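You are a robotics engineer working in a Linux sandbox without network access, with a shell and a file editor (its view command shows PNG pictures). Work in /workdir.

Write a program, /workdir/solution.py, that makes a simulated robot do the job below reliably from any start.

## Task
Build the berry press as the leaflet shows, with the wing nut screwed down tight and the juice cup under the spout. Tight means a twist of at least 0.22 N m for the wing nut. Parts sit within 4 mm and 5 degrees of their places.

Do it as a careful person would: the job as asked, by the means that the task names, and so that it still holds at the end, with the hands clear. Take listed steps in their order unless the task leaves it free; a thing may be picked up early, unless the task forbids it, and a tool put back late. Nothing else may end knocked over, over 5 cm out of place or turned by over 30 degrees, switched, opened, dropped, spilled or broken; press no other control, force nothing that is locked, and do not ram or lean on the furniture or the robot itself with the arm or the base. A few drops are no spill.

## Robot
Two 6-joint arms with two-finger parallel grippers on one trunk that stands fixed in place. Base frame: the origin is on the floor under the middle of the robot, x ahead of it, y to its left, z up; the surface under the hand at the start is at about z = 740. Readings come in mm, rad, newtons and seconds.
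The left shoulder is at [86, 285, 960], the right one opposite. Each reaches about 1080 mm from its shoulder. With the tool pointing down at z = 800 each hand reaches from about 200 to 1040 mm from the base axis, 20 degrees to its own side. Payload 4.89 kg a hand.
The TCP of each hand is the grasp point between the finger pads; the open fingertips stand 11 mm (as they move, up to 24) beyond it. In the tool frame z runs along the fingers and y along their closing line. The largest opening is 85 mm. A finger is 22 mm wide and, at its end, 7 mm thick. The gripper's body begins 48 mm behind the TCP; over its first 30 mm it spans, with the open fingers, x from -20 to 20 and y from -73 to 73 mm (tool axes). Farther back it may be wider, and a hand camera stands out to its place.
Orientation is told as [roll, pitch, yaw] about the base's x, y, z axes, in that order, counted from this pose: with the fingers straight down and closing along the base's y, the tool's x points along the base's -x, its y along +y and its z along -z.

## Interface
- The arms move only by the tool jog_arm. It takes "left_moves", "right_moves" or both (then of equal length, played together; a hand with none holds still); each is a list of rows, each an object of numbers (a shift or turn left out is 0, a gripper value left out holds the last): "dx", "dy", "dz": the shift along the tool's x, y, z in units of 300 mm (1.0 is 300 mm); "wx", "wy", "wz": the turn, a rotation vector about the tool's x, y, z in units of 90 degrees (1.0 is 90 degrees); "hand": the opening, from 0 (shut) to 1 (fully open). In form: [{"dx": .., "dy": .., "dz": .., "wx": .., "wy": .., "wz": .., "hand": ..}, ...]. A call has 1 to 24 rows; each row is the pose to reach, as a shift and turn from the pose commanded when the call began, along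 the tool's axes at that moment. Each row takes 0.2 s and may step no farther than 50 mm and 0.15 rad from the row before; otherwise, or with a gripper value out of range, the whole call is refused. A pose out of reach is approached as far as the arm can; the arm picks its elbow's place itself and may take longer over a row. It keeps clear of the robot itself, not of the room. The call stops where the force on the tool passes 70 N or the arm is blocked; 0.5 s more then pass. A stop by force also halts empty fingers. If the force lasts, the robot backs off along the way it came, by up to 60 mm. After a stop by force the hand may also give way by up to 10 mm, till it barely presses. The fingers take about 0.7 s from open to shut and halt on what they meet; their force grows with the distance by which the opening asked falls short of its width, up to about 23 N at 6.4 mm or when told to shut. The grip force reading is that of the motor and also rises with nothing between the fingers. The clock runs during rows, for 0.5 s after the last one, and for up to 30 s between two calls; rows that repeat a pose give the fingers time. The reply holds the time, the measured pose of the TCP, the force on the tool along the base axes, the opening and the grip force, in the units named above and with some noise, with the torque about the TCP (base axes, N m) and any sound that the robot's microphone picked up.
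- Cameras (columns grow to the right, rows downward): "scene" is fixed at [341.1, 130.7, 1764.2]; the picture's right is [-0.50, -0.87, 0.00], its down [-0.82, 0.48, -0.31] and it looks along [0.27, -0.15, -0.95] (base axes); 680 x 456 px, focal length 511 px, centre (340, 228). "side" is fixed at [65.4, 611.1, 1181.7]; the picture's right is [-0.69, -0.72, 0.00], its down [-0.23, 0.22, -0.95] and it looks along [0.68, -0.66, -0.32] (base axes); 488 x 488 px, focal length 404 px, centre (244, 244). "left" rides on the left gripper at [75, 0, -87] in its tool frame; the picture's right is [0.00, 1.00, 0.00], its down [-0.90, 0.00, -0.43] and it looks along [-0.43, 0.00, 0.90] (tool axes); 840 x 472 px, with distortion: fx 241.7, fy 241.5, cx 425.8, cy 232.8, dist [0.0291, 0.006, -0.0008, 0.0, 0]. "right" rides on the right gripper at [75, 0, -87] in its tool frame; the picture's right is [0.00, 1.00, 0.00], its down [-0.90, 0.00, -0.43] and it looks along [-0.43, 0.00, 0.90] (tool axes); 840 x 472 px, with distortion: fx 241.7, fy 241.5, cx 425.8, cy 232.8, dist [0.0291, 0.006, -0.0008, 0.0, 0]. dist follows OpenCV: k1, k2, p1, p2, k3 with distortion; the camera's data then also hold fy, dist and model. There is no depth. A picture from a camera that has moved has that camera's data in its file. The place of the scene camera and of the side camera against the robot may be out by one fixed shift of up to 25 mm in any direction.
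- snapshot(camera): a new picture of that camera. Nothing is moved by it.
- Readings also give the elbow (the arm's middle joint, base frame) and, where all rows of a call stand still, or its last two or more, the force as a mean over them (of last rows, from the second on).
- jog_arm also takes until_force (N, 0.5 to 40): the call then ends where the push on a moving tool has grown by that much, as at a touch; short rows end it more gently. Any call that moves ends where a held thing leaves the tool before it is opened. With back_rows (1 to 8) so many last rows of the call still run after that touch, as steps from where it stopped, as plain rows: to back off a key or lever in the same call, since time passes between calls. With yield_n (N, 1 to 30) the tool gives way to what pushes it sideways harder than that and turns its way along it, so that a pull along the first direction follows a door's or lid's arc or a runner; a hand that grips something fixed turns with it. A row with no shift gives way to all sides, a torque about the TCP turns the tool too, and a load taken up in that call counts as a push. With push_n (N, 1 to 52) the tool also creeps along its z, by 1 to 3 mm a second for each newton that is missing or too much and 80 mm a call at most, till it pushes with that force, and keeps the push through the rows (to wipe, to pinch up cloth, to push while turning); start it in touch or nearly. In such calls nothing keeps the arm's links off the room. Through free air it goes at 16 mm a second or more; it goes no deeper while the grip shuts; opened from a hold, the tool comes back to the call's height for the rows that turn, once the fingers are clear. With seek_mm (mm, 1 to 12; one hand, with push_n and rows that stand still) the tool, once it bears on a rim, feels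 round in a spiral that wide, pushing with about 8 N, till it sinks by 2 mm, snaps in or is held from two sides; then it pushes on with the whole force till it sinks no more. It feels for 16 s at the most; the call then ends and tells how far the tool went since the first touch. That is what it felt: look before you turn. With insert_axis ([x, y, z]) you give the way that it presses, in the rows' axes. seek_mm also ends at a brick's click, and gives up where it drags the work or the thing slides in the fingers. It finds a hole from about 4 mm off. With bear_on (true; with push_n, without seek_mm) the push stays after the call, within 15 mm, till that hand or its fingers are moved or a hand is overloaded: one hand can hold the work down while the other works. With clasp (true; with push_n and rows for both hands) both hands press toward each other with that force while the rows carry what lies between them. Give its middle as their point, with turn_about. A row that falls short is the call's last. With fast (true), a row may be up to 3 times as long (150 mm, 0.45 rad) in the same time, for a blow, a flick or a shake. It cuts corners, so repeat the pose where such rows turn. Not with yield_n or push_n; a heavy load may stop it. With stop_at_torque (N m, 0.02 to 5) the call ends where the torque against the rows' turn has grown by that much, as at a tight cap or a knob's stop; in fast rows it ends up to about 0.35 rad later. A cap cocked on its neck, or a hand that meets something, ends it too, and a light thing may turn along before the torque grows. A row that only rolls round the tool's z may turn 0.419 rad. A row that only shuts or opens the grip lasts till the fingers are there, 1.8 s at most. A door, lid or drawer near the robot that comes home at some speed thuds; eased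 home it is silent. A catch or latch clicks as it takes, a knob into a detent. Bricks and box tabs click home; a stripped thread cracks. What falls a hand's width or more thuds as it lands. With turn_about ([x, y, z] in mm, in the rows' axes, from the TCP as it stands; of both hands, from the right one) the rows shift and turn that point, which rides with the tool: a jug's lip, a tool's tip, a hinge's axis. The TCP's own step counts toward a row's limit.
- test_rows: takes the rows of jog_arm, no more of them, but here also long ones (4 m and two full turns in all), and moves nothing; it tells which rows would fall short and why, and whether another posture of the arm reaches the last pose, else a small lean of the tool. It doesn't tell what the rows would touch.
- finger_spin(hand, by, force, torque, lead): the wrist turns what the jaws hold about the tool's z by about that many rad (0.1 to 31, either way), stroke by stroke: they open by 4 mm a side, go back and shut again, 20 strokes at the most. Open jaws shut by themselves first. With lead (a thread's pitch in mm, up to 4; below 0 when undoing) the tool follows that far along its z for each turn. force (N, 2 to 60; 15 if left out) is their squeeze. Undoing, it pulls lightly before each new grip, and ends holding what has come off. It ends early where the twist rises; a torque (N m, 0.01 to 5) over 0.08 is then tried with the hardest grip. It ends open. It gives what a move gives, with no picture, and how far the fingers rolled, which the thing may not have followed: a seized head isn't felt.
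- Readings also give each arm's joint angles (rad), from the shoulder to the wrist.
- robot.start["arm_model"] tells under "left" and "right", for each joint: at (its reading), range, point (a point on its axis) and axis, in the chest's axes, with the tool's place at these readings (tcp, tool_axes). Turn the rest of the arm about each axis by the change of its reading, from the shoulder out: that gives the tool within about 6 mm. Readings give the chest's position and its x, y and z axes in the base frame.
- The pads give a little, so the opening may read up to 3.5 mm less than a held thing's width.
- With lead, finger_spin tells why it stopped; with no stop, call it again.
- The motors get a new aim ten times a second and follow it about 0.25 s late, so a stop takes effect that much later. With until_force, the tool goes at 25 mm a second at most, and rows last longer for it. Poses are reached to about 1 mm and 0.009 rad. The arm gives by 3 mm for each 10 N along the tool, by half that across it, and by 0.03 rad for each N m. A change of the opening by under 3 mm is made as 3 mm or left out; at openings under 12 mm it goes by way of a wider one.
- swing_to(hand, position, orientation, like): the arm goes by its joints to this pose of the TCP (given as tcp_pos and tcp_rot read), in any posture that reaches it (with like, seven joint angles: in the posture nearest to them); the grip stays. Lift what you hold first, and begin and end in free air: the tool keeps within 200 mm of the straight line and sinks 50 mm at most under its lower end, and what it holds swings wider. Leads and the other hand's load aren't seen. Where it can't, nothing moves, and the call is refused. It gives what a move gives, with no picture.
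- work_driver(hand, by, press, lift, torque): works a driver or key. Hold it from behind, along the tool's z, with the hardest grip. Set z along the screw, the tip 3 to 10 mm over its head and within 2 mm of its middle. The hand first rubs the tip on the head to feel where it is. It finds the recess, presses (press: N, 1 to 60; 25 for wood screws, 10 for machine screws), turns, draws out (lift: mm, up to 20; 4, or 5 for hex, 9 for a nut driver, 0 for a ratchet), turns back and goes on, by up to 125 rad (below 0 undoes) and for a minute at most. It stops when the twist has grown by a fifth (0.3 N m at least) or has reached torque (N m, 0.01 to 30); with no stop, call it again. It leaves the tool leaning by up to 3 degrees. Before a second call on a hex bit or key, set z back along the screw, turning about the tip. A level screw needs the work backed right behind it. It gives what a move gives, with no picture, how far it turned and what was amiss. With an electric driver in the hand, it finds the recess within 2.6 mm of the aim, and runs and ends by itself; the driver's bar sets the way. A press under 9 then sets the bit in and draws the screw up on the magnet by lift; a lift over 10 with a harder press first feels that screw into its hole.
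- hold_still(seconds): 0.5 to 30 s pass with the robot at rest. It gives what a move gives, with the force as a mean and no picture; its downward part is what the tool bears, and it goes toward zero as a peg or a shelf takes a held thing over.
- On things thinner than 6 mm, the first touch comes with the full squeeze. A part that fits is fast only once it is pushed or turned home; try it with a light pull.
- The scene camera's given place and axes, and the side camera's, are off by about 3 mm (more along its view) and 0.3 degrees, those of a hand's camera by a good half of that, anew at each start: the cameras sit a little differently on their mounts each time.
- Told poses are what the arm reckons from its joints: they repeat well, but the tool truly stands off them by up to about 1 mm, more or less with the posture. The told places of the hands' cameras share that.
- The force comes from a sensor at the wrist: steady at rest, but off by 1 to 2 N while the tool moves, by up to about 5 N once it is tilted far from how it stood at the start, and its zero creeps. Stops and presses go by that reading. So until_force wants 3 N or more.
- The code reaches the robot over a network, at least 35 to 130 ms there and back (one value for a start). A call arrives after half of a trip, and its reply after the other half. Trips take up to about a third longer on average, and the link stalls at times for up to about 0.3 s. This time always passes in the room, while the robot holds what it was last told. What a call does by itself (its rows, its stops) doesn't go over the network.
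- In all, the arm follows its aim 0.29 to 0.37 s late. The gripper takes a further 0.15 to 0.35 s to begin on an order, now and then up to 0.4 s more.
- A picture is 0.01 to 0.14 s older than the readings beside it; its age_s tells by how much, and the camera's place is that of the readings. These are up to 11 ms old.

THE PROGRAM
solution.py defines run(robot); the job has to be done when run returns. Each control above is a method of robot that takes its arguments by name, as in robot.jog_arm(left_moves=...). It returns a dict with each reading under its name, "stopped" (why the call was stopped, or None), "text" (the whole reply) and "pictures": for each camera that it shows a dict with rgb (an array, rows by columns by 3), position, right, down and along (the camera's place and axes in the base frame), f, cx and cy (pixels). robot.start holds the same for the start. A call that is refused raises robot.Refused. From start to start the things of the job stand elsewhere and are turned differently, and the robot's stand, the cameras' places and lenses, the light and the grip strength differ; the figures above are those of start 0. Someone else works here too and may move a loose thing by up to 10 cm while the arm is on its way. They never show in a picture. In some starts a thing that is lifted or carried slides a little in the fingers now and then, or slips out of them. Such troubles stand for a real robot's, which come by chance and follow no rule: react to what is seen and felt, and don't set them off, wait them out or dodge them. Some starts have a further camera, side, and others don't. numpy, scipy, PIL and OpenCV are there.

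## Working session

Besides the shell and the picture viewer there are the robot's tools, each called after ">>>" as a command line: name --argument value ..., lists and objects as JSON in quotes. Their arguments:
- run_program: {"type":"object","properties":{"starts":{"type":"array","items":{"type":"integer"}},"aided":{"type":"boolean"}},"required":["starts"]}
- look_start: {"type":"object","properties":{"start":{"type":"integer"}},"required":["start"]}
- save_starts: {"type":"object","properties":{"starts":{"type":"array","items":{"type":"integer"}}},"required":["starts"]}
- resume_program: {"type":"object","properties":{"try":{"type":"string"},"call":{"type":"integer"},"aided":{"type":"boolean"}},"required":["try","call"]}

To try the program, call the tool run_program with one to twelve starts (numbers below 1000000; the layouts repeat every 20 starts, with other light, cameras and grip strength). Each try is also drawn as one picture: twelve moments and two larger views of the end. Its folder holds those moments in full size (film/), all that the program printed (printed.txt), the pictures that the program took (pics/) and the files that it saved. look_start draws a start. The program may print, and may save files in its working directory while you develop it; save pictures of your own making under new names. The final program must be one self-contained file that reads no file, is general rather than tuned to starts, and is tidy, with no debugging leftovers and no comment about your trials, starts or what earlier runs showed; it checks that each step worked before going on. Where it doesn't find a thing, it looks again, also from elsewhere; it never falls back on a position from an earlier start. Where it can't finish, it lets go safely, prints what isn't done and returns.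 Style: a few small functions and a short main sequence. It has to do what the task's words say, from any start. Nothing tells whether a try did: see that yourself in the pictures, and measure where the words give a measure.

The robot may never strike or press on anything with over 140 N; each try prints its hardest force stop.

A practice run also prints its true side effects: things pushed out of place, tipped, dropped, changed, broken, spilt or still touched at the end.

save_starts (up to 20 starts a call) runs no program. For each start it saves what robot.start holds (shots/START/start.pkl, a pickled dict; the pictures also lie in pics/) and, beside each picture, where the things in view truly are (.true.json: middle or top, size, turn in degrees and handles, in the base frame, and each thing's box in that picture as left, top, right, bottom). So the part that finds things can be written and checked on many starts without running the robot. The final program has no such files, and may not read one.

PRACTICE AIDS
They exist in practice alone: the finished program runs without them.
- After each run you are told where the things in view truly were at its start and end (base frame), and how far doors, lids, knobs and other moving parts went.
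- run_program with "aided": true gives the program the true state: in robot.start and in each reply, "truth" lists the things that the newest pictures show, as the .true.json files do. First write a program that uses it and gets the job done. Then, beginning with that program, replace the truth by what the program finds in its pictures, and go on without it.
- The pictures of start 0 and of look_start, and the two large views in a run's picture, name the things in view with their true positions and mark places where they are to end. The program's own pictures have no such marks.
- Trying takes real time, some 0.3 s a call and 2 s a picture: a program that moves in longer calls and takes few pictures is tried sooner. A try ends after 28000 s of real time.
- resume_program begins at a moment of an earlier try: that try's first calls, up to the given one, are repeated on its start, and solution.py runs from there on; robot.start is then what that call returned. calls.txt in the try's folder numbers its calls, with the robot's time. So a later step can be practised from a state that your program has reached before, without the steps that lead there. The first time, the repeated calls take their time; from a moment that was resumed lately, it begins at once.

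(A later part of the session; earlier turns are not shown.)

```bash
cd /workdir; cat src/a_head.py src/b_find.py
```

```text
"""Builds the berry press: board, staves, hoop, spacers, washer, wing nut and cup.

Things are found by fitting their outlines to the edges in the hand cameras' pictures.
Lengths are in mm and angles in rad. A pose is a 4x4 matrix in the base frame; a thing's
origin is the middle of its underside, and the x axis of the press runs along its spout.
"""
from collections import namedtuple
from itertools import combinations, product

import cv2
import numpy as np
from numpy.linalg import inv, norm
from scipy.spatial import ConvexHull
from scipy.spatial.transform import Rotation

TABLE, TRAY = 740.0, 752.0
UP = np.array([0.0, 0.0, 1.0])

# rings: (radius, height) of the round edges seen from above; foot: radius of the underside;
# width: what the jaws close on; clear: how far above the underside the fingertips stay.
Kind = namedtuple("Kind", "name radius height rings foot width clear")
BOARD = Kind("pressing board", 49, 34, ((21.2, 34), (6.7, 34), (48.5, 13.8)), 48.8, 44, 18)
HOOP = Kind("hoop", 68, 19, ((67.5, 18.7), (54.9, 18.7)), 67.6, 13, 7)
SPACER = Kind("spacer", 24, 28, ((23.6, 28), (8.9, 28), (6.9, 25.8)), 24.0, 47, 5)
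WASHER = Kind("washer", 19, 10, ((18.5, 9.7), (8.1, 9.7)), 19.2, 37, 1.5)
NUT = Kind("wing nut", 36, 29, ((12.5, 20), (8.0, 20)), 13.0, 25, 3)
CUP = Kind("cup", 28, 42, ((27.1, 42.4), (24.4, 42.4)), 25.5, 53, 14)
CUP_BAND = (27.1, 38.1)  # the lower edge of its coloured band
KINDS = (BOARD, HOOP, SPACER, WASHER, NUT, CUP)
PLANK = Kind("stave", 11, 110, (), 5, 10, 0)

# The press, with heights above the table.
FLOOR, ROD_TOP, STAVE_TOP, TONGUE = 84, 236, 172, 5
POCKET_RADIUS, CUP_DISTANCE = 55.8, 136.3
STAVE = np.array([22.0, 10.0, 110.0])
SOCKETS = [(x, y) for y in (-67.5, -22.5, 22.5, 67.5) for x in (-75, 0, 75)]
SEAT_HOOP, SEAT_NUT = 156, 212

CLEAR = 1030  # height of the TCP at which the fingers pass over the finished press
LOW = 808  # height at which a carried part passes over the other loose ones
LOWEST = 933  # height of the TCP at which the palm still clears the rod
PITCHES = (0, 0.14, 0.28, 0.42)  # leaning the hand back adds reach
TIGHT = 0.32  # N m
BACK = 50  # how far the hand stands off before it closes in on a fallen part
HIDDEN = 9999  # a cover of this height hides everything
ATTEMPTS = 12


class Trouble(Exception):
    """A step went wrong in a way that another attempt may mend."""


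def attempt(step, *arguments):
    """The step's result; None, with a word on why, if it runs into trouble."""
    try:
        return step(*arguments)
    except Trouble as trouble:
        print(f"Trouble: {trouble}")
        return None


# ---------------------------------------------------------------- geometry

def frame(at=(0, 0, 0), turn=(0, 0, 0)):
    pose = np.eye(4)
    pose[:3, :3], pose[:3, 3] = Rotation.from_rotvec(turn).as_matrix(), at
    return pose


def upright(at, yaw=0.0):
    return frame(at, yaw * UP)


def apply(pose, points):
    return np.asarray(points, float) @ pose[:3, :3].T + pose[:3, 3]


def shifted(pose, by):
    return frame(by) @ pose


def nudged(pose, step):
    """The pose shifted by step[:3] and turned about its own origin by step[3:]."""
    return frame(pose[:3, 3] + step[:3], step[3:]) @ shifted(pose, -pose[:3, 3])


def yaw_of(pose):
    return np.arctan2(pose[1, 0], pose[0, 0])


def tilt_of(pose):
    """The level rotation vector that takes the vertical into the pose's z axis."""
    axis = np.cross(UP, pose[:3, 2])
    return axis * np.arctan2(norm(axis), pose[2, 2]) / max(norm(axis), 1e-9)


def angle_of(pose):
    return Rotation.from_matrix(pose[:3, :3]).magnitude()


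def apart(a, b):
    return norm(a[:2, 3] - b[:2, 3])


def wrap(angle, period=2 * np.pi):
    return (angle + period / 2) % period - period / 2


# ---------------------------------------------------------------- outlines
# An outline is an (n, 2, 3) array of short strokes along a thing's edges. A shape is a
# function that gives the outline seen from an eye, both in the thing's own frame.

def arc(radius, z, count, middle=0.0, half=np.pi):
    angle = middle + half * (2 * (np.arange(count) + 0.5) / count - 1)[:, None] + [0, 0.01]
    return np.stack([radius * np.cos(angle), radius * np.sin(angle), np.full_like(angle, z)], -1)


def line(a, b, count):
    along = ((np.arange(count) + 1) / (count + 1))[:, None] + [0, 0.01]
    return np.array(a) + along[..., None] * np.subtract(b, a)


def rectangle(x, y, z, x_count, y_count):
    return np.vstack([line((-x, s * y, z), (x, s * y, z), x_count) for s in (-1, 1)]
                     + [line((s * x, -y, z), (s * x, y, z), y_count) for s in (-1, 1)])


def cylinder(radius, low, high, taper=0):
    return np.vstack([arc(radius - taper, low, 20)[:, 0], arc(radius, high, 20)[:, 0]])


def hoop_pieces(z):
    return [np.vstack([arc(r, z + rise, 3, k * np.pi / 6, 0.42)[:, 0] for r in (54, 69) for rise in (0, HOOP.height)])
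            for k in range(12)]


def box(size):
    return np.array(list(product((-0.5, 0.5), (-0.5, 0.5), (0, 1)))) * size


def ring_outline(kind):
    return np.vstack([arc(radius, z, int(14 + radius / 2)) for radius, z in kind.rings])


def top_shape(kind):
    outline = ring_outline(kind)
    return lambda eye: outline


def wing_outline(eye_x):
    ridge = [line((13, y, 18.5), (30, y, 28), 4) for y in (-2.8, 2.8)]
    ridge += [line((30, y, 28), (36, y, 24), 1) for y in (-2.8, 2.8)]
    end = 10 if eye_x > 36 else 24
    return np.vstack(ridge + [line((35.7, -3, end), (35.7, 3, end), 2)])


def part_shape(kind):
    def shape(eye):
        parts = [ring_outline(kind)]
        spread = np.hypot(*eye[:2])
        if spread > kind.foot + 0.2 * eye[2]:
            half = 0.75 * np.arccos(kind.foot / spread)
            rings = [(kind.foot, 0.3)] + [CUP_BAND] * (kind is CUP)
            parts += [arc(*ring, 10, np.arctan2(eye[1], eye[0]), half) for ring in rings]
        if kind is NUT:
            parts += [wing_outline(-eye[0]) * (-1, 1, 1), wing_outline(eye[0])]
        return np.vstack(parts)
    return shape


def press_shape(eye):
    sector = np.vstack([rectangle(5.1, 11.05, FLOOR, 2, 3) + [POCKET_RADIUS, 0, 0],
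                        line((69.6, -18.6, FLOOR), (69.6, 18.6, FLOOR), 5)])
    parts = [apply(upright((0, 0, 0), k * np.pi / 6), sector) for k in range(12)]
    parts += [arc(radius, 75.4, 60, np.pi, np.pi - 0.3) for radius in (91.9, 94.8)]
    parts += [line((100, y, 4.6), (136, y, 4.6), 8) for y in (-34.2, 34.2)]
    return np.vstack(parts + [arc(34.2, 4.6, 24, 0, np.pi / 2) + [136, 0, 0]])


def stave_top():
    return rectangle(10.5, 4.6, STAVE[2] - 0.3, 4, 2)


def stave_shape(eye):
    corners = [(x, y) for x in (-11, 11) for y in (-5, 5) if eye[0] * x > x * x or eye[1] * y > y * y]
    return np.vstack([stave_top()] + [line((x, y, 80), (x, y, 108), 3) for x, y in corners])


def rack_shape(sockets):
    outline = np.vstack([rectangle(110, 92.4, 0, 30, 30)] + [stave_top() + [x, y, 0] for x, y in sockets])
    return lambda eye: outline


# ---------------------------------------------------------------- pictures

def fingertip(width):
    """How far the fingertips stand beyond the TCP at this opening."""
    return np.sqrt(57.15 ** 2 - (width / 2 - 5.2) ** 2) - 32.4


def sample(image, pixels):
    flat = np.clip(pixels, -9, 2000).astype(np.float32).reshape(-1, pixels.shape[-2], 2)
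    values = cv2.remap(image, flat, None, cv2.INTER_LINEAR, borderMode=cv2.BORDER_REPLICATE)
    return values.reshape(pixels.shape[:-1] + image.shape[2:])


def edge_field(image, grain):
    """Two channels: the cosine and sine of twice the edges' direction, faded where they are faint."""
    gx, gy = (cv2.Sobel(image, cv2.CV_32F, *order, scale=1 / 8) for order in ((1, 0), (0, 1)))
    xx, yy, xy = (gx * gx).sum(2), (gy * gy).sum(2), (gx * gy).sum(2)
    return np.dstack([yy - xx, -2 * xy]) / (xx + yy + np.float32(grain ** 2))[..., None]


def doubled(strokes):
    angle = 2 * np.arctan2(*np.moveaxis(strokes[..., 1, :2] - strokes[..., 0, :2], -1, 0)[::-1])
    return np.stack([np.cos(angle), np.sin(angle)], -1)


class View:
    """A hand camera's picture, with a map of what is hidden in it."""

    def __init__(self, picture, arm):
        self.arm, self.lens, self.tool = arm, picture, arm.pose
        self.image = cv2.GaussianBlur(np.sqrt(picture["rgb"].astype(np.float32) / 255), (0, 0), 0.6)
        self.grain = max(0.015, 2.5 * np.median(norm(np.diff(self.image, axis=0), axis=2)))
        self.field = edge_field(self.image, self.grain)
        axes = np.array([picture["right"], picture["down"], picture["along"]]).T
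        self.told = frame(picture["position"], Rotation.from_matrix(axes).as_rotvec())
        self.cover = np.zeros(self.image.shape[:2], np.float32)
        self.cover[:3] = self.cover[375:] = self.cover[:, :3] = self.cover[:, -3:] = HIDDEN
        tip = np.array([0, arm.width / 2, -fingertip(arm.width)])
        finger = [(x, y, z) for x in (-12, 12) for y, z in ((-0.5, -1), (8, -1), (15, 22), (15, 40), (-0.5, 40))]
        links = [(8, 3, 42), (8, 29, 49), (-11, 0, 38), (40, 75, 70), (40, 0, 70)]
        for corners, side in product((finger, links), (-1, 1)):
            self.hide(apply(arm.pose, (tip + corners) * (1, side, 1)), HIDDEN)

    @property
    def camera(self):
        return self.told @ self.arm.mount

    def project(self, points):
        local = apply(inv(self.camera), points)
        x, y = np.moveaxis(local[..., :2] / np.maximum(local[..., 2:], 1), -1, 0)
        k1, k2, p1, p2, k3 = self.lens["dist"]
        r = x * x + y * y
        gain = 1 + r * (k1 + r * (k2 + r * k3))
        u = x * gain + 2 * p1 * x * y + p2 * (r + 2 * x * x)
        v = y * gain + 2 * p2 * x * y + p1 * (r + 2 * y * y)
        return np.stack([self.lens["f"] * u + self.lens["cx"], self.lens["fy"] * v + self.lens["cy"]], -1)

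    def hide(self, corners, below=None):
        """Marks a convex body as hiding what lies lower than it."""
        mask = np.zeros(self.cover.shape, np.uint8)
        hull = cv2.convexHull(np.clip(self.project(corners), -3000, 3000).round().astype(np.int32))
        cv2.fillConvexPoly(mask, hull, 1)
        below = corners[:, 2].min() + 1 if below is None else below
        self.cover = np.maximum(self.cover, cv2.dilate(mask, None) * np.float32(below))

    def sees(self, points):
        return sample(self.cover, self.project(points)) < points[..., 2]

    def outline(self, shape, pose):
        """The strokes of the shape that are in sight, in its own frame, and their share of all."""
        strokes = shape(apply(inv(pose), self.camera[:3, 3]))
        seen = self.sees(apply(pose, strokes[:, 0]))
        return strokes[seen], seen.mean()

    def contrast(self, strokes):
        """From -1 to 1: how well the picture's edges run along each stroke."""
        pixels = self.project(strokes)
        return (sample(self.field, pixels[..., 0, :]) * doubled(pixels)).sum(-1)

    def colour(self, points):
        return np.median(sample(self.image, self.project(points)), 0) ** 2

    def hue(self, points):
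        colours = sample(self.image, self.project(points)) + 0.01
        return colours / colours.sum(-1, keepdims=True)

    def edges(self, strokes, reach):
        """The strongest edge across each stroke: its pixel, its normal and whether there is one."""
        start, end = np.moveaxis(self.project(strokes), 1, 0)
        normal = (end - start)[:, ::-1] * [-1, 1] / norm(end - start, axis=1)[:, None]
        offsets = np.arange(-reach - 1, reach + 1.1, 0.25)
        profile = sample(self.image, start[:, None] + offsets[:, None] * normal[:, None])
        slope, offsets = norm(profile[:, 6:] - profile[:, :-6], axis=2) / 1.5, offsets[3:-3]
        peak = (slope[:, 1:-1] >= slope[:, :-2]) & (slope[:, 1:-1] > slope[:, 2:])
        rank = peak * slope[:, 1:-1] * np.exp(-(offsets[1:-1] / reach) ** 2)
        best, rows = rank.argmax(1) + 1, np.arange(len(strokes))
        before, top, after = (slope[rows, best + k] for k in (-1, 0, 1))
        offset = offsets[best] + 0.25 * np.clip((before - after) / (2 * (before - 2 * top + after) - 1e-9), -1, 1)
        return start + offset[:, None] * normal, normal, (rank.max(1) > 0) & (top > 0.7 * self.grain)


class Plan:
    """A view redrawn as seen from straight above, for sliding outlines over an area."""
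    STEP, BORDER = 1.4, 106

    def __init__(self, view, middle=None, span=(220, 260)):
        self.view, self.fields = view, {}
        middle = apply(view.tool, (-15, 0, 0)) if middle is None else middle
        self.x, self.y = (m + self.STEP * np.arange(-int(s / self.STEP) - self.BORDER, int(s / self.STEP) + self.BORDER)
                          for m, s in zip(middle, span))

    def field(self, z):
        if z not in self.fields:
            x, y = np.meshgrid(self.x[::4], self.y[::4])
            coarse = self.view.project(np.dstack([x, y, np.full_like(x, z)])).clip(-99, 2000).astype(np.float32)
            pixels = cv2.warpAffine(coarse, np.diag([4.0, 4, 1])[:2], (len(self.x), len(self.y)))
            field = edge_field(sample(self.view.image, pixels), 1.5 * self.view.grain)
            self.fields[z] = cv2.split(field * (sample(self.view.cover, pixels) < z)[..., None])
        return self.fields[z]

    def search(self, shape, poses, count):
        """The poses, each slid level to where the shape matches best: so many places, best first."""
        b, scores = self.BORDER, []
        eye = self.view.camera[:3, 3] - (self.x.mean(), self.y.mean(), 0)
        for pose in poses:
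            strokes = apply(pose, shape(apply(inv(pose), eye)))
            score = np.zeros((len(self.y) - 2 * b, len(self.x) - 2 * b), np.float32)
            directions = doubled((strokes - eye) / (eye[2] - strokes[..., 2:])) / len(strokes)
            for (x, y, z), weights in zip(strokes[:, 0], directions):
                column, row = b + round(x / self.STEP), b + round(y / self.STEP)
                window = np.s_[row:row + score.shape[0], column:column + score.shape[1]]
                for channel, weight in zip(self.field(2 * round(z / 2)), weights):
                    cv2.scaleAdd(channel[window], weight, score, score)
            scores.append(score)
        best = np.max(scores, 0)
        rows, columns = np.nonzero((best == cv2.dilate(best, np.ones((15, 15)))) & (best > 0.15))
        peaks = sorted(zip(rows, columns), key=lambda peak: -best[peak])[:count]
        return [shifted(poses[np.argmax([score[r, c] for score in scores])], (self.x[b + c], self.y[b + r], 0))
                for r, c in peaks]


# ---------------------------------------------------------------- fitting
# How far a fit may be expected to move a pose: x, y, z and the turns about them.
FLAT = (20, 20, 0, 0, 0, 0.3)
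NUDGE = (20, 20, 0, 0, 0, 0.008)
LOOSE = (20, 20, 6, 0.2, 0.2, 0.3)
MOUNT = (2, 2, 2, 0.004, 0.004, 0.004)
WIDE = (5, 4, 3, 2, 1.5, 1.2)  # how many pixels off an edge is looked for, pass by pass, from a rough guess


def fit(views, shape, pose, spread=FLAT, reaches=(3, 2, 1.5, 1.2), calibrate=False):
    """Draws the shape onto the views' edges; with calibrate, the camera's mount is fitted as well."""
    arm = views[0].arm
    mount, scale = arm.mount, np.r_[spread, np.multiply(MOUNT, calibrate)]
    free = np.flatnonzero(scale)
    state = np.zeros(12)
    for reach in reaches:
        found = []
        for view in views:
            strokes = view.outline(shape, nudged(pose, state[:6]))[0]
            if len(strokes):
                pixels, normals, real = view.edges(apply(nudged(pose, state[:6]), strokes), reach)
                found.append((view, strokes[real, 0], pixels[real], normals[real]))

        def errors(trial):
            now, arm.mount = nudged(pose, trial[:6]), nudged(mount, trial[6:])
            return np.concatenate([[]] + [((view.project(apply(now, points)) - pixels) * normals).sum(1)
                                          for view, points, pixels, normals in found])

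        for _ in range(3):
            miss = errors(state)
            slopes = np.array([errors(state + 1e-4 * scale * np.eye(12)[k]) - miss for k in free]) / 1e-4
            weighted = slopes / (1 + (miss / (0.3 * reach)) ** 2) / (0.5 * reach) ** 2
            pull = weighted @ miss + state[free] / scale[free]
            state[free] -= scale[free] * np.linalg.solve(weighted @ slopes.T + np.eye(len(free)), pull)
        arm.mount = nudged(mount, state[6:])
    return nudged(pose, state[:6])


def quality(view, shape, pose, least=0.35):
    """The mean contrast along the shape's outline; 0 if too little of it is in sight."""
    strokes, share = view.outline(shape, pose)
    return view.contrast(apply(pose, strokes)).mean() if share >= least else 0.0


def slide(view, shape, pose, span, axes=np.eye(3)[:2]):
    """The pose shifted along two axes, by up to span, to where the outline matches best."""
    strokes = view.outline(shape, pose)[0]
    if not len(strokes):
        return pose
    shifts = np.array(list(product(np.linspace(-span, span, 17), repeat=2))) @ axes
    scores = view.contrast(apply(pose, strokes) + shifts[:, None, None]).mean(1)
    return shifted(pose, shifts[scores.argmax()])


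def spin(view, shape, pose, angles):
    """The pose turned about its z axis by that angle at which the outline matches best."""
    return max((pose @ upright((0, 0, 0), a) for a in angles), key=lambda p: quality(view, shape, p, 0.1))


# ---------------------------------------------------------------- finding things

def best_fit(view, shape, poses, least):
    """The pose at which the shape matches best, or None if none matches well enough."""
    best = max(poses, key=lambda pose: quality(view, shape, pose, 0.1), default=None)
    return best if best is not None and quality(view, shape, best, 0.1) > least else None


def find_press(view, hide):
    """The pose of the press, or None; hide marks in the view what the press covers of itself."""
    rim = np.vstack([arc(radius, z, 50) for radius, z in ((94.8, 75.4), (91.9, 75.4), (70.6, FLOOR))])
    cover, finds = view.cover, [(0.62, None)]
    for guess in Plan(view).search(lambda eye: rim, [frame((0, 0, TABLE))], 10):
        view.cover = cover
        hide(view, guess)
        guess = spin(view, press_shape, fit([view], lambda eye: rim, guess), np.arange(0, 2 * np.pi, 0.03))
        pose = fit([view], press_shape, guess)
        finds.append((quality(view, press_shape, pose, 0.15), pose))
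    return max(finds, key=lambda find: find[0])[1]


def fit_press(views, pose, calibrate):
    """Fits the press in several views; which way its spout points may not have shown in a single one."""
    pose = slide(views[0], press_shape, pose, 6)
    for _ in range(3):
        pose = fit(views, press_shape, pose, FLAT, WIDE, calibrate)
        turns = [pose @ upright((0, 0, 0), k * np.pi / 90) for k in range(180)]
        pose = max(turns, key=lambda turn: sum(quality(view, press_shape, turn, 0.1) for view in views))
    if min(quality(view, press_shape, pose, 0.1) for view in views) < 0.5:
        raise Trouble("the views of the press do not agree")
    return pose


def find_rack(view, sockets):
    shape = rack_shape(sockets)
    turns = [upright((0, 0, TRAY), yaw) for yaw in np.arange(-np.pi / 2, np.pi / 2, 0.035)]
    guesses = Plan(view, span=(150, 150)).search(shape, turns, 3)
    return best_fit(view, shape, [fit([view], shape, guess) for guess in guesses], 0.45)


def resting_poses(kind):
    """The ways a part may stand: flat on the table or the tray, or tipped over the tray's edge or another part."""
    tips = [(TABLE, np.arcsin((TRAY - TABLE) / (run * max(kind.foot, 18))), 8) for run in (1.25, 1.9)]
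    tips += [(TRAY - 3, tilt, 12) for tilt in (0.2, 0.33, 0.46) if kind.radius > 40]
    return [frame((0, 0, TABLE)), frame((0, 0, TRAY))] + [
        frame((0, 0, z + kind.foot * np.sin(tilt)), tilt * np.array([np.cos(way), np.sin(way), 0]))
        for z, tilt, count in tips for way in np.arange(count) * 2 * np.pi / count]


def top_of(kind, pose):
    return pose @ frame(kind.rings[0][1] * UP)


def settle(views, kind, pose):
    """Fits a loose part, as standing flat unless it is clearly tipped."""
    shape = part_shape(kind)
    if kind is NUT:
        pose = spin(views[-1], shape, pose, np.arange(0, np.pi, 0.08))
    spin_free = (1, 1, 1, 1, 1, kind is NUT)
    tipped = fit(views, shape, pose, np.multiply(LOOSE, spin_free))
    top = top_of(kind, tipped)[:3, 3]
    sight = top - views[-1].camera[:3, 3]
    options = [(tipped, np.interp(norm(tilt_of(tipped)) * kind.radius, (2.5, 4), (-0.15, -0.03)))]
    for z in [TABLE, TRAY] + [TABLE + TONGUE] * (kind is CUP):
        at = top + sight * (z + kind.rings[0][1] - top[2]) / sight[2]
        options.append((fit(views, shape, upright((*at[:2], z), yaw_of(tipped)), np.multiply(FLAT, spin_free)), 0))
    return max(options, key=lambda option: option[1] + np.mean([quality(v, shape, option[0]) for v in views]))[0]


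def likeness(view, kind, pose):
    """How much the picture at this pose looks like the part, by outline and colour; about 0.85 if it is there."""
    (outer, z), (inner, _) = kind.rings[:2]
    red, green, blue = view.colour(apply(pose, arc((outer + inner) / 2, z, 24)[:, 0]))
    score = quality(view, part_shape(kind), pose)
    if kind is NUT:
        ground = view.colour(apply(pose, arc(24, 0, 24)[:, 0]))[1]
        return score + 0.26 * (green < 0.65 * ground) - 0.3 * (red > 1.3 * green + 0.02)
    if kind is BOARD:  # a spacer looks like its hub, but has no disc of dark wood round it
        disc = view.colour(apply(pose, arc(35, 14, 24)[:, 0]))
        score += 0.16 * (disc[0] / disc[1] > max(1.45, 0.9 * red / green))
    if kind in (BOARD, SPACER):
        return score - 0.3 * (red < 1.25 * blue or red > 2.2 * green)
    return score - 0.3 * (red > 1.65 * blue)


def find_parts(view):
    """The loose parts in a view, as (kind, pose); of overlapping finds the large or the better one counts."""
    plan, finds, parts = Plan(view), [], []
    for kind in KINDS:
        for guess in plan.search(top_shape(kind), resting_poses(kind), 6 if kind is SPACER else 3):
            pose = settle([view], kind, guess)
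            finds.append((likeness(view, kind, pose), kind, pose))
    for score, kind, pose in sorted(finds, key=lambda find: -find[0] - (find[1].radius > 40)):
        if score > 0.7 and all(apart(pose, at) > 0.8 * (kind.foot + other.foot) for other, at in parts):
            parts.append((kind, pose))
    return parts


def along_sight(views, kind, pose):
    """The heights and tilts of a part that suit all the views best, with its top on the first one's line of sight."""
    shape, top = part_shape(kind), top_of(kind, pose)[:3, 3]
    sight = top - views[0].camera[:3, 3]
    tilts = [(0, 0, 0)] + [tilt * np.array([np.cos(way), np.sin(way), 0])
                           for tilt in (0.12, 0.24, 0.36) for way in np.arange(12) * np.pi / 6]
    guesses = [frame(top + sight * rise / sight[2], tilt) @ upright(-kind.rings[0][1] * UP, yaw_of(pose))
               for rise, tilt in product(np.arange(-12, 13, 1.5), tilts)]
    guesses.sort(key=lambda guess: sum(quality(view, shape, guess) for view in views))
    return [fit(views, shape, guess, LOOSE[:5] + (0,), WIDE) for guess in guesses[-2:]]


def find_again(views, kind, pose):
    """Fits a part anew where it was seen before; the last of the views is the new one."""
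    def merit(option):
        jumped = len(views) == 1 and apart(top_of(kind, option), top_of(kind, pose)) > 5
        return np.mean([quality(view, part_shape(kind), option) for view in views]) - 0.2 * jumped

    guesses = Plan(views[-1], pose[:2, 3], (20, 20)).search(top_shape(kind), resting_poses(kind), 1)
    if len(views) > 1:
        guesses += along_sight(views, kind, pose)
    best = max((settle(views, kind, guess) for guess in [pose] + guesses), key=merit)
    if quality(views[-1], part_shape(kind), best, 0.2) < 0.42:
        raise Trouble(f"the {kind.name} is no longer where it was seen")
    return best


def see_stave(view, pose, span, least):
    """Fits an upright stave near this pose; None if there is none."""
    pose = fit([view], stave_shape, slide(view, stave_shape, pose, span), (2, 2, 0, 0, 0, 0.03), (2, 1.5, 1.2))
    red, green, _ = view.colour(apply(pose, rectangle(7, 2, STAVE[2], 4, 2)[:, 0]))
    return best_fit(view, stave_shape, [pose], least) if green < red < 2.2 * green else None


def see_held(view, kind, pose):
    """How a round part has slid or swung between the pads; None if that does not show."""
    shape, pads = part_shape(kind), view.tool @ frame((0, 0, -15))
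    rolls = np.arange(-0.05, 0.26, 0.05) if kind is HOOP else [0]
    slips = [np.r_[-drop * UP, view.tool[:3, :2] @ (-roll, pitch)]
             for drop, roll, pitch in product(range(-2, 13, 2), rolls, np.arange(-0.15, 0.16, 0.05))]

    def merit(guess):
        return quality(view, shape, guess, 0.15) - 0.3 * norm(tilt_of(guess))

    guesses = sorted((nudged(pads, slip) @ inv(pads) @ pose for slip in slips), key=merit)[-3:] + [pose]
    poses = [fit([view], shape, guess, (1.5, 1.5, 1.5, 0.03, 0.03, 0.05 * (kind is NUT))) for guess in guesses]
    return best_fit(view, shape, [max(poses, key=merit)], 0.4)


def see_held_stave(view, pose):
    """How a stave has slid or swung between the pads, by the edges of its two ends."""
    pads = frame((0, 0, STAVE[2] - 8))
    ends = [line((x, -5, z), (x, 5, z), 3) for x, z in ((-11, 0.2), (-10.8, 109.8), (10.8, 109.8))]
    face = [line((-11, -5, z), (-11, 5, z), 1) for z in (5, 9, 13)]
    strokes = apply(inv(pads), np.vstack(ends + face))
    slips = product(np.arange(-2.5, 2.6, 0.5), range(-14, 7), np.arange(-0.13, 0.131, 0.005))
    trials = np.array([(x, 0, z, 0, swing, 0) for x, z, swing in slips])
    moved = strokes + trials[:, None, None, :3] + np.cross(trials[:, None, None, 3:], strokes)
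    contrast = view.contrast(apply(pose @ pads, moved))
    scores = contrast[:, :9].mean(1) - 0.3 * contrast[:, 9:].max(1).clip(0)
    wood = view.hue(apply(pose, line((-11, 0, 35), (-11, 0, 75), 5)[:, 0])).mean(0)
    scores -= 3 * norm(view.hue(apply(pose @ pads, moved[:, 9:, 0])) - wood, axis=2).clip(0.03, 0.13).mean(1)
    best = trials[np.argmax(scores - abs(trials) @ (0.03, 0, 0.004, 0, 1, 0) - 0.15 * (trials[:, 2] != 0))]
    foot = apply(inv(pads), np.vstack(ends[:1] + [line((-11, y, 0), (-11, y, 60), 4) for y in (-4.9, 4.9)]))
    guess = pose @ pads @ frame(best[:3], best[3:])
    return fit([view], lambda eye: foot, guess, (0, 0, 0, 0.01, 0.01, 0), (1.5, 1.2)) @ inv(pads)
```

```bash
cd /workdir; cat src/b_stray.py src/c_arm.py
```

```text
# ---------------------------------------------------------------- finding fallen parts
# A fallen part's origin is its middle.

def stave_edges():
    """Strokes along the twelve edges of a stave, the long ones first, and for each the faces that meet there."""
    strokes, faces = [], []
    for signs in sorted(product((-1, 0, 1), repeat=3), key=lambda signs: abs(signs[2])):
        if signs.count(0) == 1:
            along, count = np.equal(signs, 0), 7 if signs[2] == 0 else 1 + (signs[0] == 0)
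            strokes.append(line((signs - 1.1 * along) * STAVE / 2, (signs + 1.1 * along) * STAVE / 2, count))
            faces += [signs] * count
    return np.vstack(strokes), np.array(faces)


EDGES, FACES = stave_edges()


def on_silhouette(eye):
    return (eye[..., None, :] * FACES > STAVE / 2).sum(-1) == 1


def fallen_shape(kind):
    """The shape of a part seen from any side."""
    if kind is PLANK:
        return lambda eye: EDGES[on_silhouette(eye)]
    (radius, top), (bore, _) = kind.rings[:2]
    wing = [(13, 0, 3), (29, 0, 8), (35.6, 0, 13), (35.6, 0, 24), (29.5, 0, 28), (13, 0, 19)]
    wing = np.vstack([line(a, b, int(norm(np.subtract(a, b)) / 3)) for a, b in zip(wing, wing[1:])])

    def shape(eye):
        x, y, z = eye + kind.height / 2 * UP
        way, half = np.arctan2(y, x), np.arccos(radius / max(np.hypot(x, y), radius))
        parts = [arc(kind.foot, 0, 18) if z < 0 else arc(kind.foot, 0, 10, way, half),
                 arc(radius, top, 18) if z > top else arc(radius, top, 10, way, half)]
        if kind is NUT:
            parts += [wing * (side, 1, 1) for side in (-1, 1)]
        else:
            flank = line((kind.foot, 0, 0), (radius, 0, top), int(top / 3))
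            parts += [apply(upright((0, 0, 0), way + side * half), flank) for side in (-1, 1)]
        if kind is CUP:
            parts.append(arc(*CUP_BAND, 12, way, 0.8 * half))
        return np.vstack(parts) - kind.height / 2 * UP
    return shape


def wooden(view, points):
    red, green, blue = np.moveaxis(sample(view.image, view.project(points)) ** 2, -1, 0)
    return (red > 1.12 * green) & (red < 2.6 * green) & (red > 1.6 * blue)


def stave_scores(views, poses):
    """How much each pose looks like a stave: edges on both sides and at the ends, and wood within."""
    turns, middles = poses[:, :3, :3].transpose(0, 2, 1), poses[:, None, :3, 3]
    strokes = (EDGES.reshape(-1, 3) @ turns + middles).reshape(len(poses), -1, 2, 3)
    spine = np.linspace(-46, 46, 7)[:, None] * UP @ turns + middles
    weights = np.where(FACES[:, 2], 3, 1)
    score, count = 0, 0
    for view in views:
        rim = on_silhouette((turns @ (view.camera[:3, 3] - middles).transpose(0, 2, 1))[..., 0])
        contrast, seen = view.contrast(strokes), view.sees(strokes[:, :, 0])
        both = np.where(rim, contrast * seen, 1)[:, :28].reshape(-1, 4, 7).min(1)
        sides = (seen | ~rim)[:, :28].reshape(-1, 4, 7).all(1) & rim[:, :28].any(1)[:, None]
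        bare = view.sees(spine) & ~wooden(view, spine)
        score += contrast * seen * rim @ weights + 2 * (both * sides).sum(1) - 5 * bare.sum(1)
        count += seen * rim @ weights + 2 * sides.sum(1) + 4
    sunk, edgewise = (TABLE - 2 - strokes[..., 2].min((1, 2))).clip(0), abs(poses[:, 2, 0] * poses[:, 2, 1])
    return score / count - 0.05 * sunk - 0.15 * edgewise


def bars_in(view, middle):
    """Short wooden bars in a view: for each, the ray to its middle and the normal of its plane of sight."""
    sides = np.vstack([line((-25, y, 0), (25, y, 0), 8) for y in (-0.5, 0.5)])
    poses = [upright((0, 0, TABLE + 90), yaw) @ np.diag([1, width, 1, 1])
             for yaw in np.arange(0, np.pi, 0.1) for width in (8, 10, 12.5, 15, 17.5, 20, 23, 27)]
    bars = Plan(view, middle, (230, 290)).search(lambda eye: sides, poses, 300)
    bars = [bar for bar in bars if wooden(view, apply(bar, [(x, 0, 0) for x in (-15, 0, 15)])).all()][:40]
    rays = np.array([bar[:3, 3] - view.camera[:3, 3] for bar in bars]).reshape(-1, 3)
    normals = np.cross(rays, np.array([bar[:3, 0] for bar in bars]).reshape(-1, 3))
    return [(ray / norm(ray), normal / norm(normal)) for ray, normal in zip(rays, normals)]


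def crossings(a, bars_a, b, bars_b):
    """The poses of staves that would show as a bar in both of two views."""
    base = b.camera[:3, 3] - a.camera[:3, 3]
    for (ray, normal), (other_ray, other_normal) in product(bars_a, bars_b):
        axis = np.cross(normal, other_normal)
        reach = ray * (base @ other_normal) / (ray @ other_normal + 1e-9)
        at = a.camera[:3, 3] + reach
        if norm(axis) > 0.2 and TABLE < at[2] < TABLE + 170 and norm(np.cross(reach - base, other_ray)) < 35:
            axis /= norm(axis)
            pose = frame(at)
            pose[:3, :3] = np.array([normal, np.cross(axis, normal), axis]).T
            yield pose


def fit_fallen(views, kind, pose, spread):
    """Fits a fallen part, but for its roll about its own axis, which outlines tell badly."""
    for _ in range(2):
        fitted = fit(views, fallen_shape(kind), pose, spread)
        pose = fitted @ upright((0, 0, 0), -yaw_of(inv(pose) @ fitted) * (kind is not NUT))
    return pose


def climb(views, pose, random):
    """Improves a stave's pose by ever smaller random steps."""
    for size in np.geomspace(1, 0.15, 10):
        steps = size * random.normal(size=(150, 6)) * (2.5, 2.5, 16, 0.07, 0.07, 0.5) * (random.random((150, 6)) < 0.5)
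        moves = np.tile(np.eye(4), (len(steps), 1, 1))
        moves[:, :3, :3], moves[:, :3, 3] = Rotation.from_rotvec(steps[:, 3:]).as_matrix(), steps[:, :3]
        pose = pose @ moves[stave_scores(views, pose @ moves).argmax()]
    rolled = [pose @ upright((0, 0, 0), roll) for roll in np.arctan2(pose[2, 1], pose[2, 0]) + np.arange(6) * np.pi / 6]
    poses = np.array([fit_fallen(views, PLANK, guess, (3, 3, 3, 0.1, 0.1, 0.1)) for guess in [pose] + rolled])
    return poses[stave_scores(views, poses).argmax()]


def find_fallen(views, middle):
    """Likely poses of a stave that lies, leans or stands anywhere near this place."""
    bars = [(view, bars_in(view, middle)) for view in views]
    trials = np.array([upright(along * UP, k * np.pi / 6) for along in (-30, 0, 30) for k in range(-2, 4)])
    axes = [pose for a, b in combinations(bars, 2) for pose in crossings(*a, *b)]
    finds = []
    for first in range(0, len(axes), 100):
        poses = (np.array(axes[first:first + 100])[:, None] @ trials).reshape(-1, 4, 4)
        finds += zip(stave_scores(views, poses), poses)
    guesses = []
    for _, pose in sorted(finds, key=lambda find: -find[0])[:2000]:
        if all(norm((pose - other)[:3, 3]) > 25 or abs(pose[:3, 2] @ other[:3, 2]) < 0.95 for other in guesses):
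            guesses = (guesses + [pose])[:16]
    random = np.random.default_rng(0)
    poses = [climb(views, pose, random) for pose in guesses]
    return [pose @ frame(turn=(np.pi * (pose[2, 2] < 0), 0, 0)) for pose in poses]


def lying(at, yaw):
    """A pose whose x and z axes lie level."""
    return upright(at, yaw) @ frame(turn=(np.pi / 2, 0, 0))


def lying_score(views, kind, pose):
    """How much the views look like a round part on its side, by outline and colour."""
    skin = np.vstack([arc(kind.foot, share * kind.height, 5, np.pi / 2, 0.7)[:, 0] for share in (-0.3, -0.1, 0.1)])
    red, green, blue = np.mean([view.colour(apply(pose, skin)) for view in views], 0)
    if kind is SPACER:
        wrong = not 1.25 * blue < red < 2.4 * green
    else:
        wrong = red > 1.6 * blue or (kind is NUT) != (green < 0.2)
    return np.mean([quality(view, fallen_shape(kind), pose, 0.5) for view in views]) - 0.3 * wrong


def find_lying(view, kind):
    """Likely poses of a round part on its side."""
    shape, poses = fallen_shape(kind), []
    turns = [lying((0, 0, z + kind.foot), yaw) for z in (TABLE, TRAY) for yaw in np.arange(0, 2 * np.pi, np.pi / 18)]
    for x, y in product((-85, 55), (-170, 0, 170)):
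        for guess in Plan(view, apply(view.tool, (x, y, 0)), (75, 90)).search(shape, turns, 3):
            poses.append(fit([view], shape, guess, (20, 20, 1, 0.1, 0.1, 0.3)))
    return poses
# ---------------------------------------------------------------- the arms

class Arm:
    """One arm. Its pose is the TCP's, with z up the wrist and x away from the camera."""
    STRETCH = 811

    def __init__(self, robot, name):
        self.robot, self.name, self.side = robot, name, 1 if name == "left" else -1
        self.base = np.add(robot.start["chest position"], robot.start["arm_model"][name]["point"][0])
        self.mount = np.eye(4)  # the camera's true pose against its told one
        self.load = np.eye(4)  # the held thing's pose in the hand
        self.origin = None  # the hand's pose where that thing can be put back; None when it is empty
        self.parted = np.eye(4)  # a thing's pose as it last left the fingers
        self.read(robot.start)

    def read(self, reply):
        turn = Rotation.from_euler("xyz", reply[f"{self.name}_tcp_rot"])
        self.pose = frame(reply[f"{self.name}_tcp_pos"], turn.as_rotvec())
        self.width, self.twist = reply[f"{self.name}_grip_width"], reply[f"{self.name}_ft_torque"][2]
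        self.weight = -reply[f"{self.name}_wrist_force"][2]

    def look(self):
        return View(self.robot.snapshot(camera=self.name)["pictures"][self.name], self)

    def bearing(self, pose):
        return np.arctan2(pose[1, 3] - self.base[1], pose[0, 3] - self.base[0])

    def wrist(self, pose):
        """The joints of the wrist at this pose, from the hand to the forearm."""
        outer = apply(pose, (0, 0, 242)) - self.base
        swing = np.arctan2(outer[1], outer[0]) + self.side * np.arcsin(134 / norm(outer[:2]))
        across = np.array([-np.sin(swing), np.cos(swing), 0])
        link = np.cross(across, pose[:3, 2])
        inner = outer - 100 * link / norm(link)
        return self.base + [outer, inner, inner - across * (inner @ across)]

    def stretch(self, pose):
        return norm(self.wrist(pose)[-1] - self.base)

    def reaches(self, pose, twist=2.1):
        """Tells whether the arm gets to this pose with the hand turned by less than twist, and short of its stop."""
        outer, inner, forearm = self.wrist(pose)
        return (norm(forearm - self.base) < self.STRETCH - 5 and abs(wrap(yaw_of(pose) - self.bearing(pose))) < twist
                and pose[:3, 0] @ (outer - inner) > 100 * np.cos(2.95))

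    def leaned(self, pose):
        """The pose, leaned toward the shoulder about the load's origin as far as the reach asks."""
        axis = np.cross(pose[:3, 3] - self.base, UP)
        for angle in np.arange(0, 0.9, 0.01):
            lean = nudged(pose @ self.load, np.r_[0, 0, 0, angle * axis / norm(axis)]) @ inv(self.load)
            if self.stretch(lean) < self.STRETCH:
                return lean
        raise Trouble(f"the way leads out of the {self.name} arm's reach")

    def jog(self, steps, opening=None, **options):
        """Plays shifts and turns in the hand's frame as rows; tells why it was stopped, if it was."""
        scale = np.array([-300, 300, -300, -np.pi / 2, np.pi / 2, -np.pi / 2])
        grip = {} if opening is None else {"hand": opening / 85}
        rows = [dict(zip(("dx", "dy", "dz", "wx", "wy", "wz"), (step / scale).tolist()), **grip) for step in steps]
        try:
            reply = self.robot.jog_arm(**{f"{self.name}_moves": rows}, **options)
        except self.robot.Refused as refusal:
            raise Trouble(f"a move was refused: {refusal}")
        self.read(reply)
        if self.origin is not None and (self.width < 5 or "left the tool" in (reply["stopped"] or "")):
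            self.parted, self.load, self.origin = self.held, np.eye(4), None
            raise Trouble("the part slipped out of the fingers")
        return reply["stopped"]

    def follow(self, poses, opening=None, **options):
        for first in range(0, len(poses), 20):
            steps = [inv(self.pose) @ pose for pose in poses[first:first + 20]]
            steps = [np.r_[step[:3, 3], Rotation.from_matrix(step[:3, :3]).as_rotvec()] for step in steps]
            stopped = self.jog(steps + steps[-1:], opening, **options)
            if stopped:
                return stopped
        return None

    def coordinates(self, pose):
        """Place, tilt and yaw; the yaw is counted so that it never runs through the wrist's stop."""
        yaw, bearing = yaw_of(frame(turn=-tilt_of(pose)) @ pose), self.bearing(pose)
        return np.r_[pose[:3, 3], tilt_of(pose), bearing + wrap(yaw - bearing)]

    def path(self, goals, pace, ease=0):
        """Poses on the straight ways from goal to goal, at most pace apart, and closer at both ends."""
        knots = np.array([self.coordinates(pose) for pose in [self.pose] + goals])

        def along(share):
            point = np.array([np.interp(share, range(len(knots)), column) for column in knots.T])
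            return self.leaned(frame(point[:3], point[3:6]) @ upright((0, 0, 0), point[6]))

        shares = np.linspace(0, len(goals), 12 * len(goals) + 1)
        poses = [self.pose] + [along(share) for share in shares[1:]]
        hops = [inv(a) @ b for a, b in zip(poses, poses[1:])]
        rows = np.cumsum([0] + [max(norm(hop[:3, 3]) / pace, angle_of(hop) / 0.125, 1e-6) for hop in hops])
        count = int(np.ceil(rows[-1])) + (ease if rows[-1] > 0.3 else 0)
        speed = np.minimum(np.minimum(np.arange(count), np.arange(count)[::-1]) + 0.5, max(ease, 0.5))
        return [along(share) for share in np.interp(np.cumsum(speed) / speed.sum() * rows[-1], rows, shares)]

    def move(self, *goals, opening=None, within=3.0):
        """Moves through free air, gently with a load, and corrects what the load's origin is then off by."""
        poses = self.path(list(goals), 45 if self.origin is None else 26, 2)
        stopped = self.follow(poses, opening)
        for _ in range(3):
            miss = (poses[-1] @ self.load - self.pose @ self.load)[:3, 3]
            if stopped or norm(miss) > 25:
                raise Trouble(f"the {self.name} arm did not get where it was sent: {stopped}")
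            if norm(miss) < within:
                return
            stopped = self.follow([shifted(self.pose, miss)])

    def feel(self, goal, force, pace=5):
        """Moves slowly, and stops at a touch of this force; tells whether it touched."""
        return bool(self.follow(self.path([goal], pace), until_force=force))

    def rise(self, z):
        if z > self.pose[2, 3] + 3:
            self.move(shifted(self.pose, (z - self.pose[2, 3]) * UP))

    def back_off(self):
        self.move(self.pose @ frame((0, 0, BACK)))

    def grip(self, opening):
        self.jog([np.zeros(6)], opening)

    def take(self, pose, width):
        """Shuts the jaws on the thing at this pose."""
        self.grip(0)
        if abs(self.width - width) > 4:
            self.grip(min(width + 16, 85))
            raise Trouble(f"the jaws closed to {self.width} mm instead of {width} mm")
        self.load, self.origin = inv(self.pose) @ pose, self.pose

    def release(self, opening):
        self.parted, self.load, self.origin = self.held, np.eye(4), None
        self.grip(opening)

    @property
    def held(self):
        return self.pose @ self.load

    def holding(self, at, yaw, load=None):
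        """The hand's pose, headed along yaw, that has the load stand upright at this place."""
        hand = inv(self.load if load is None else load)
        return upright(at, yaw - yaw_of(hand)) @ hand
```

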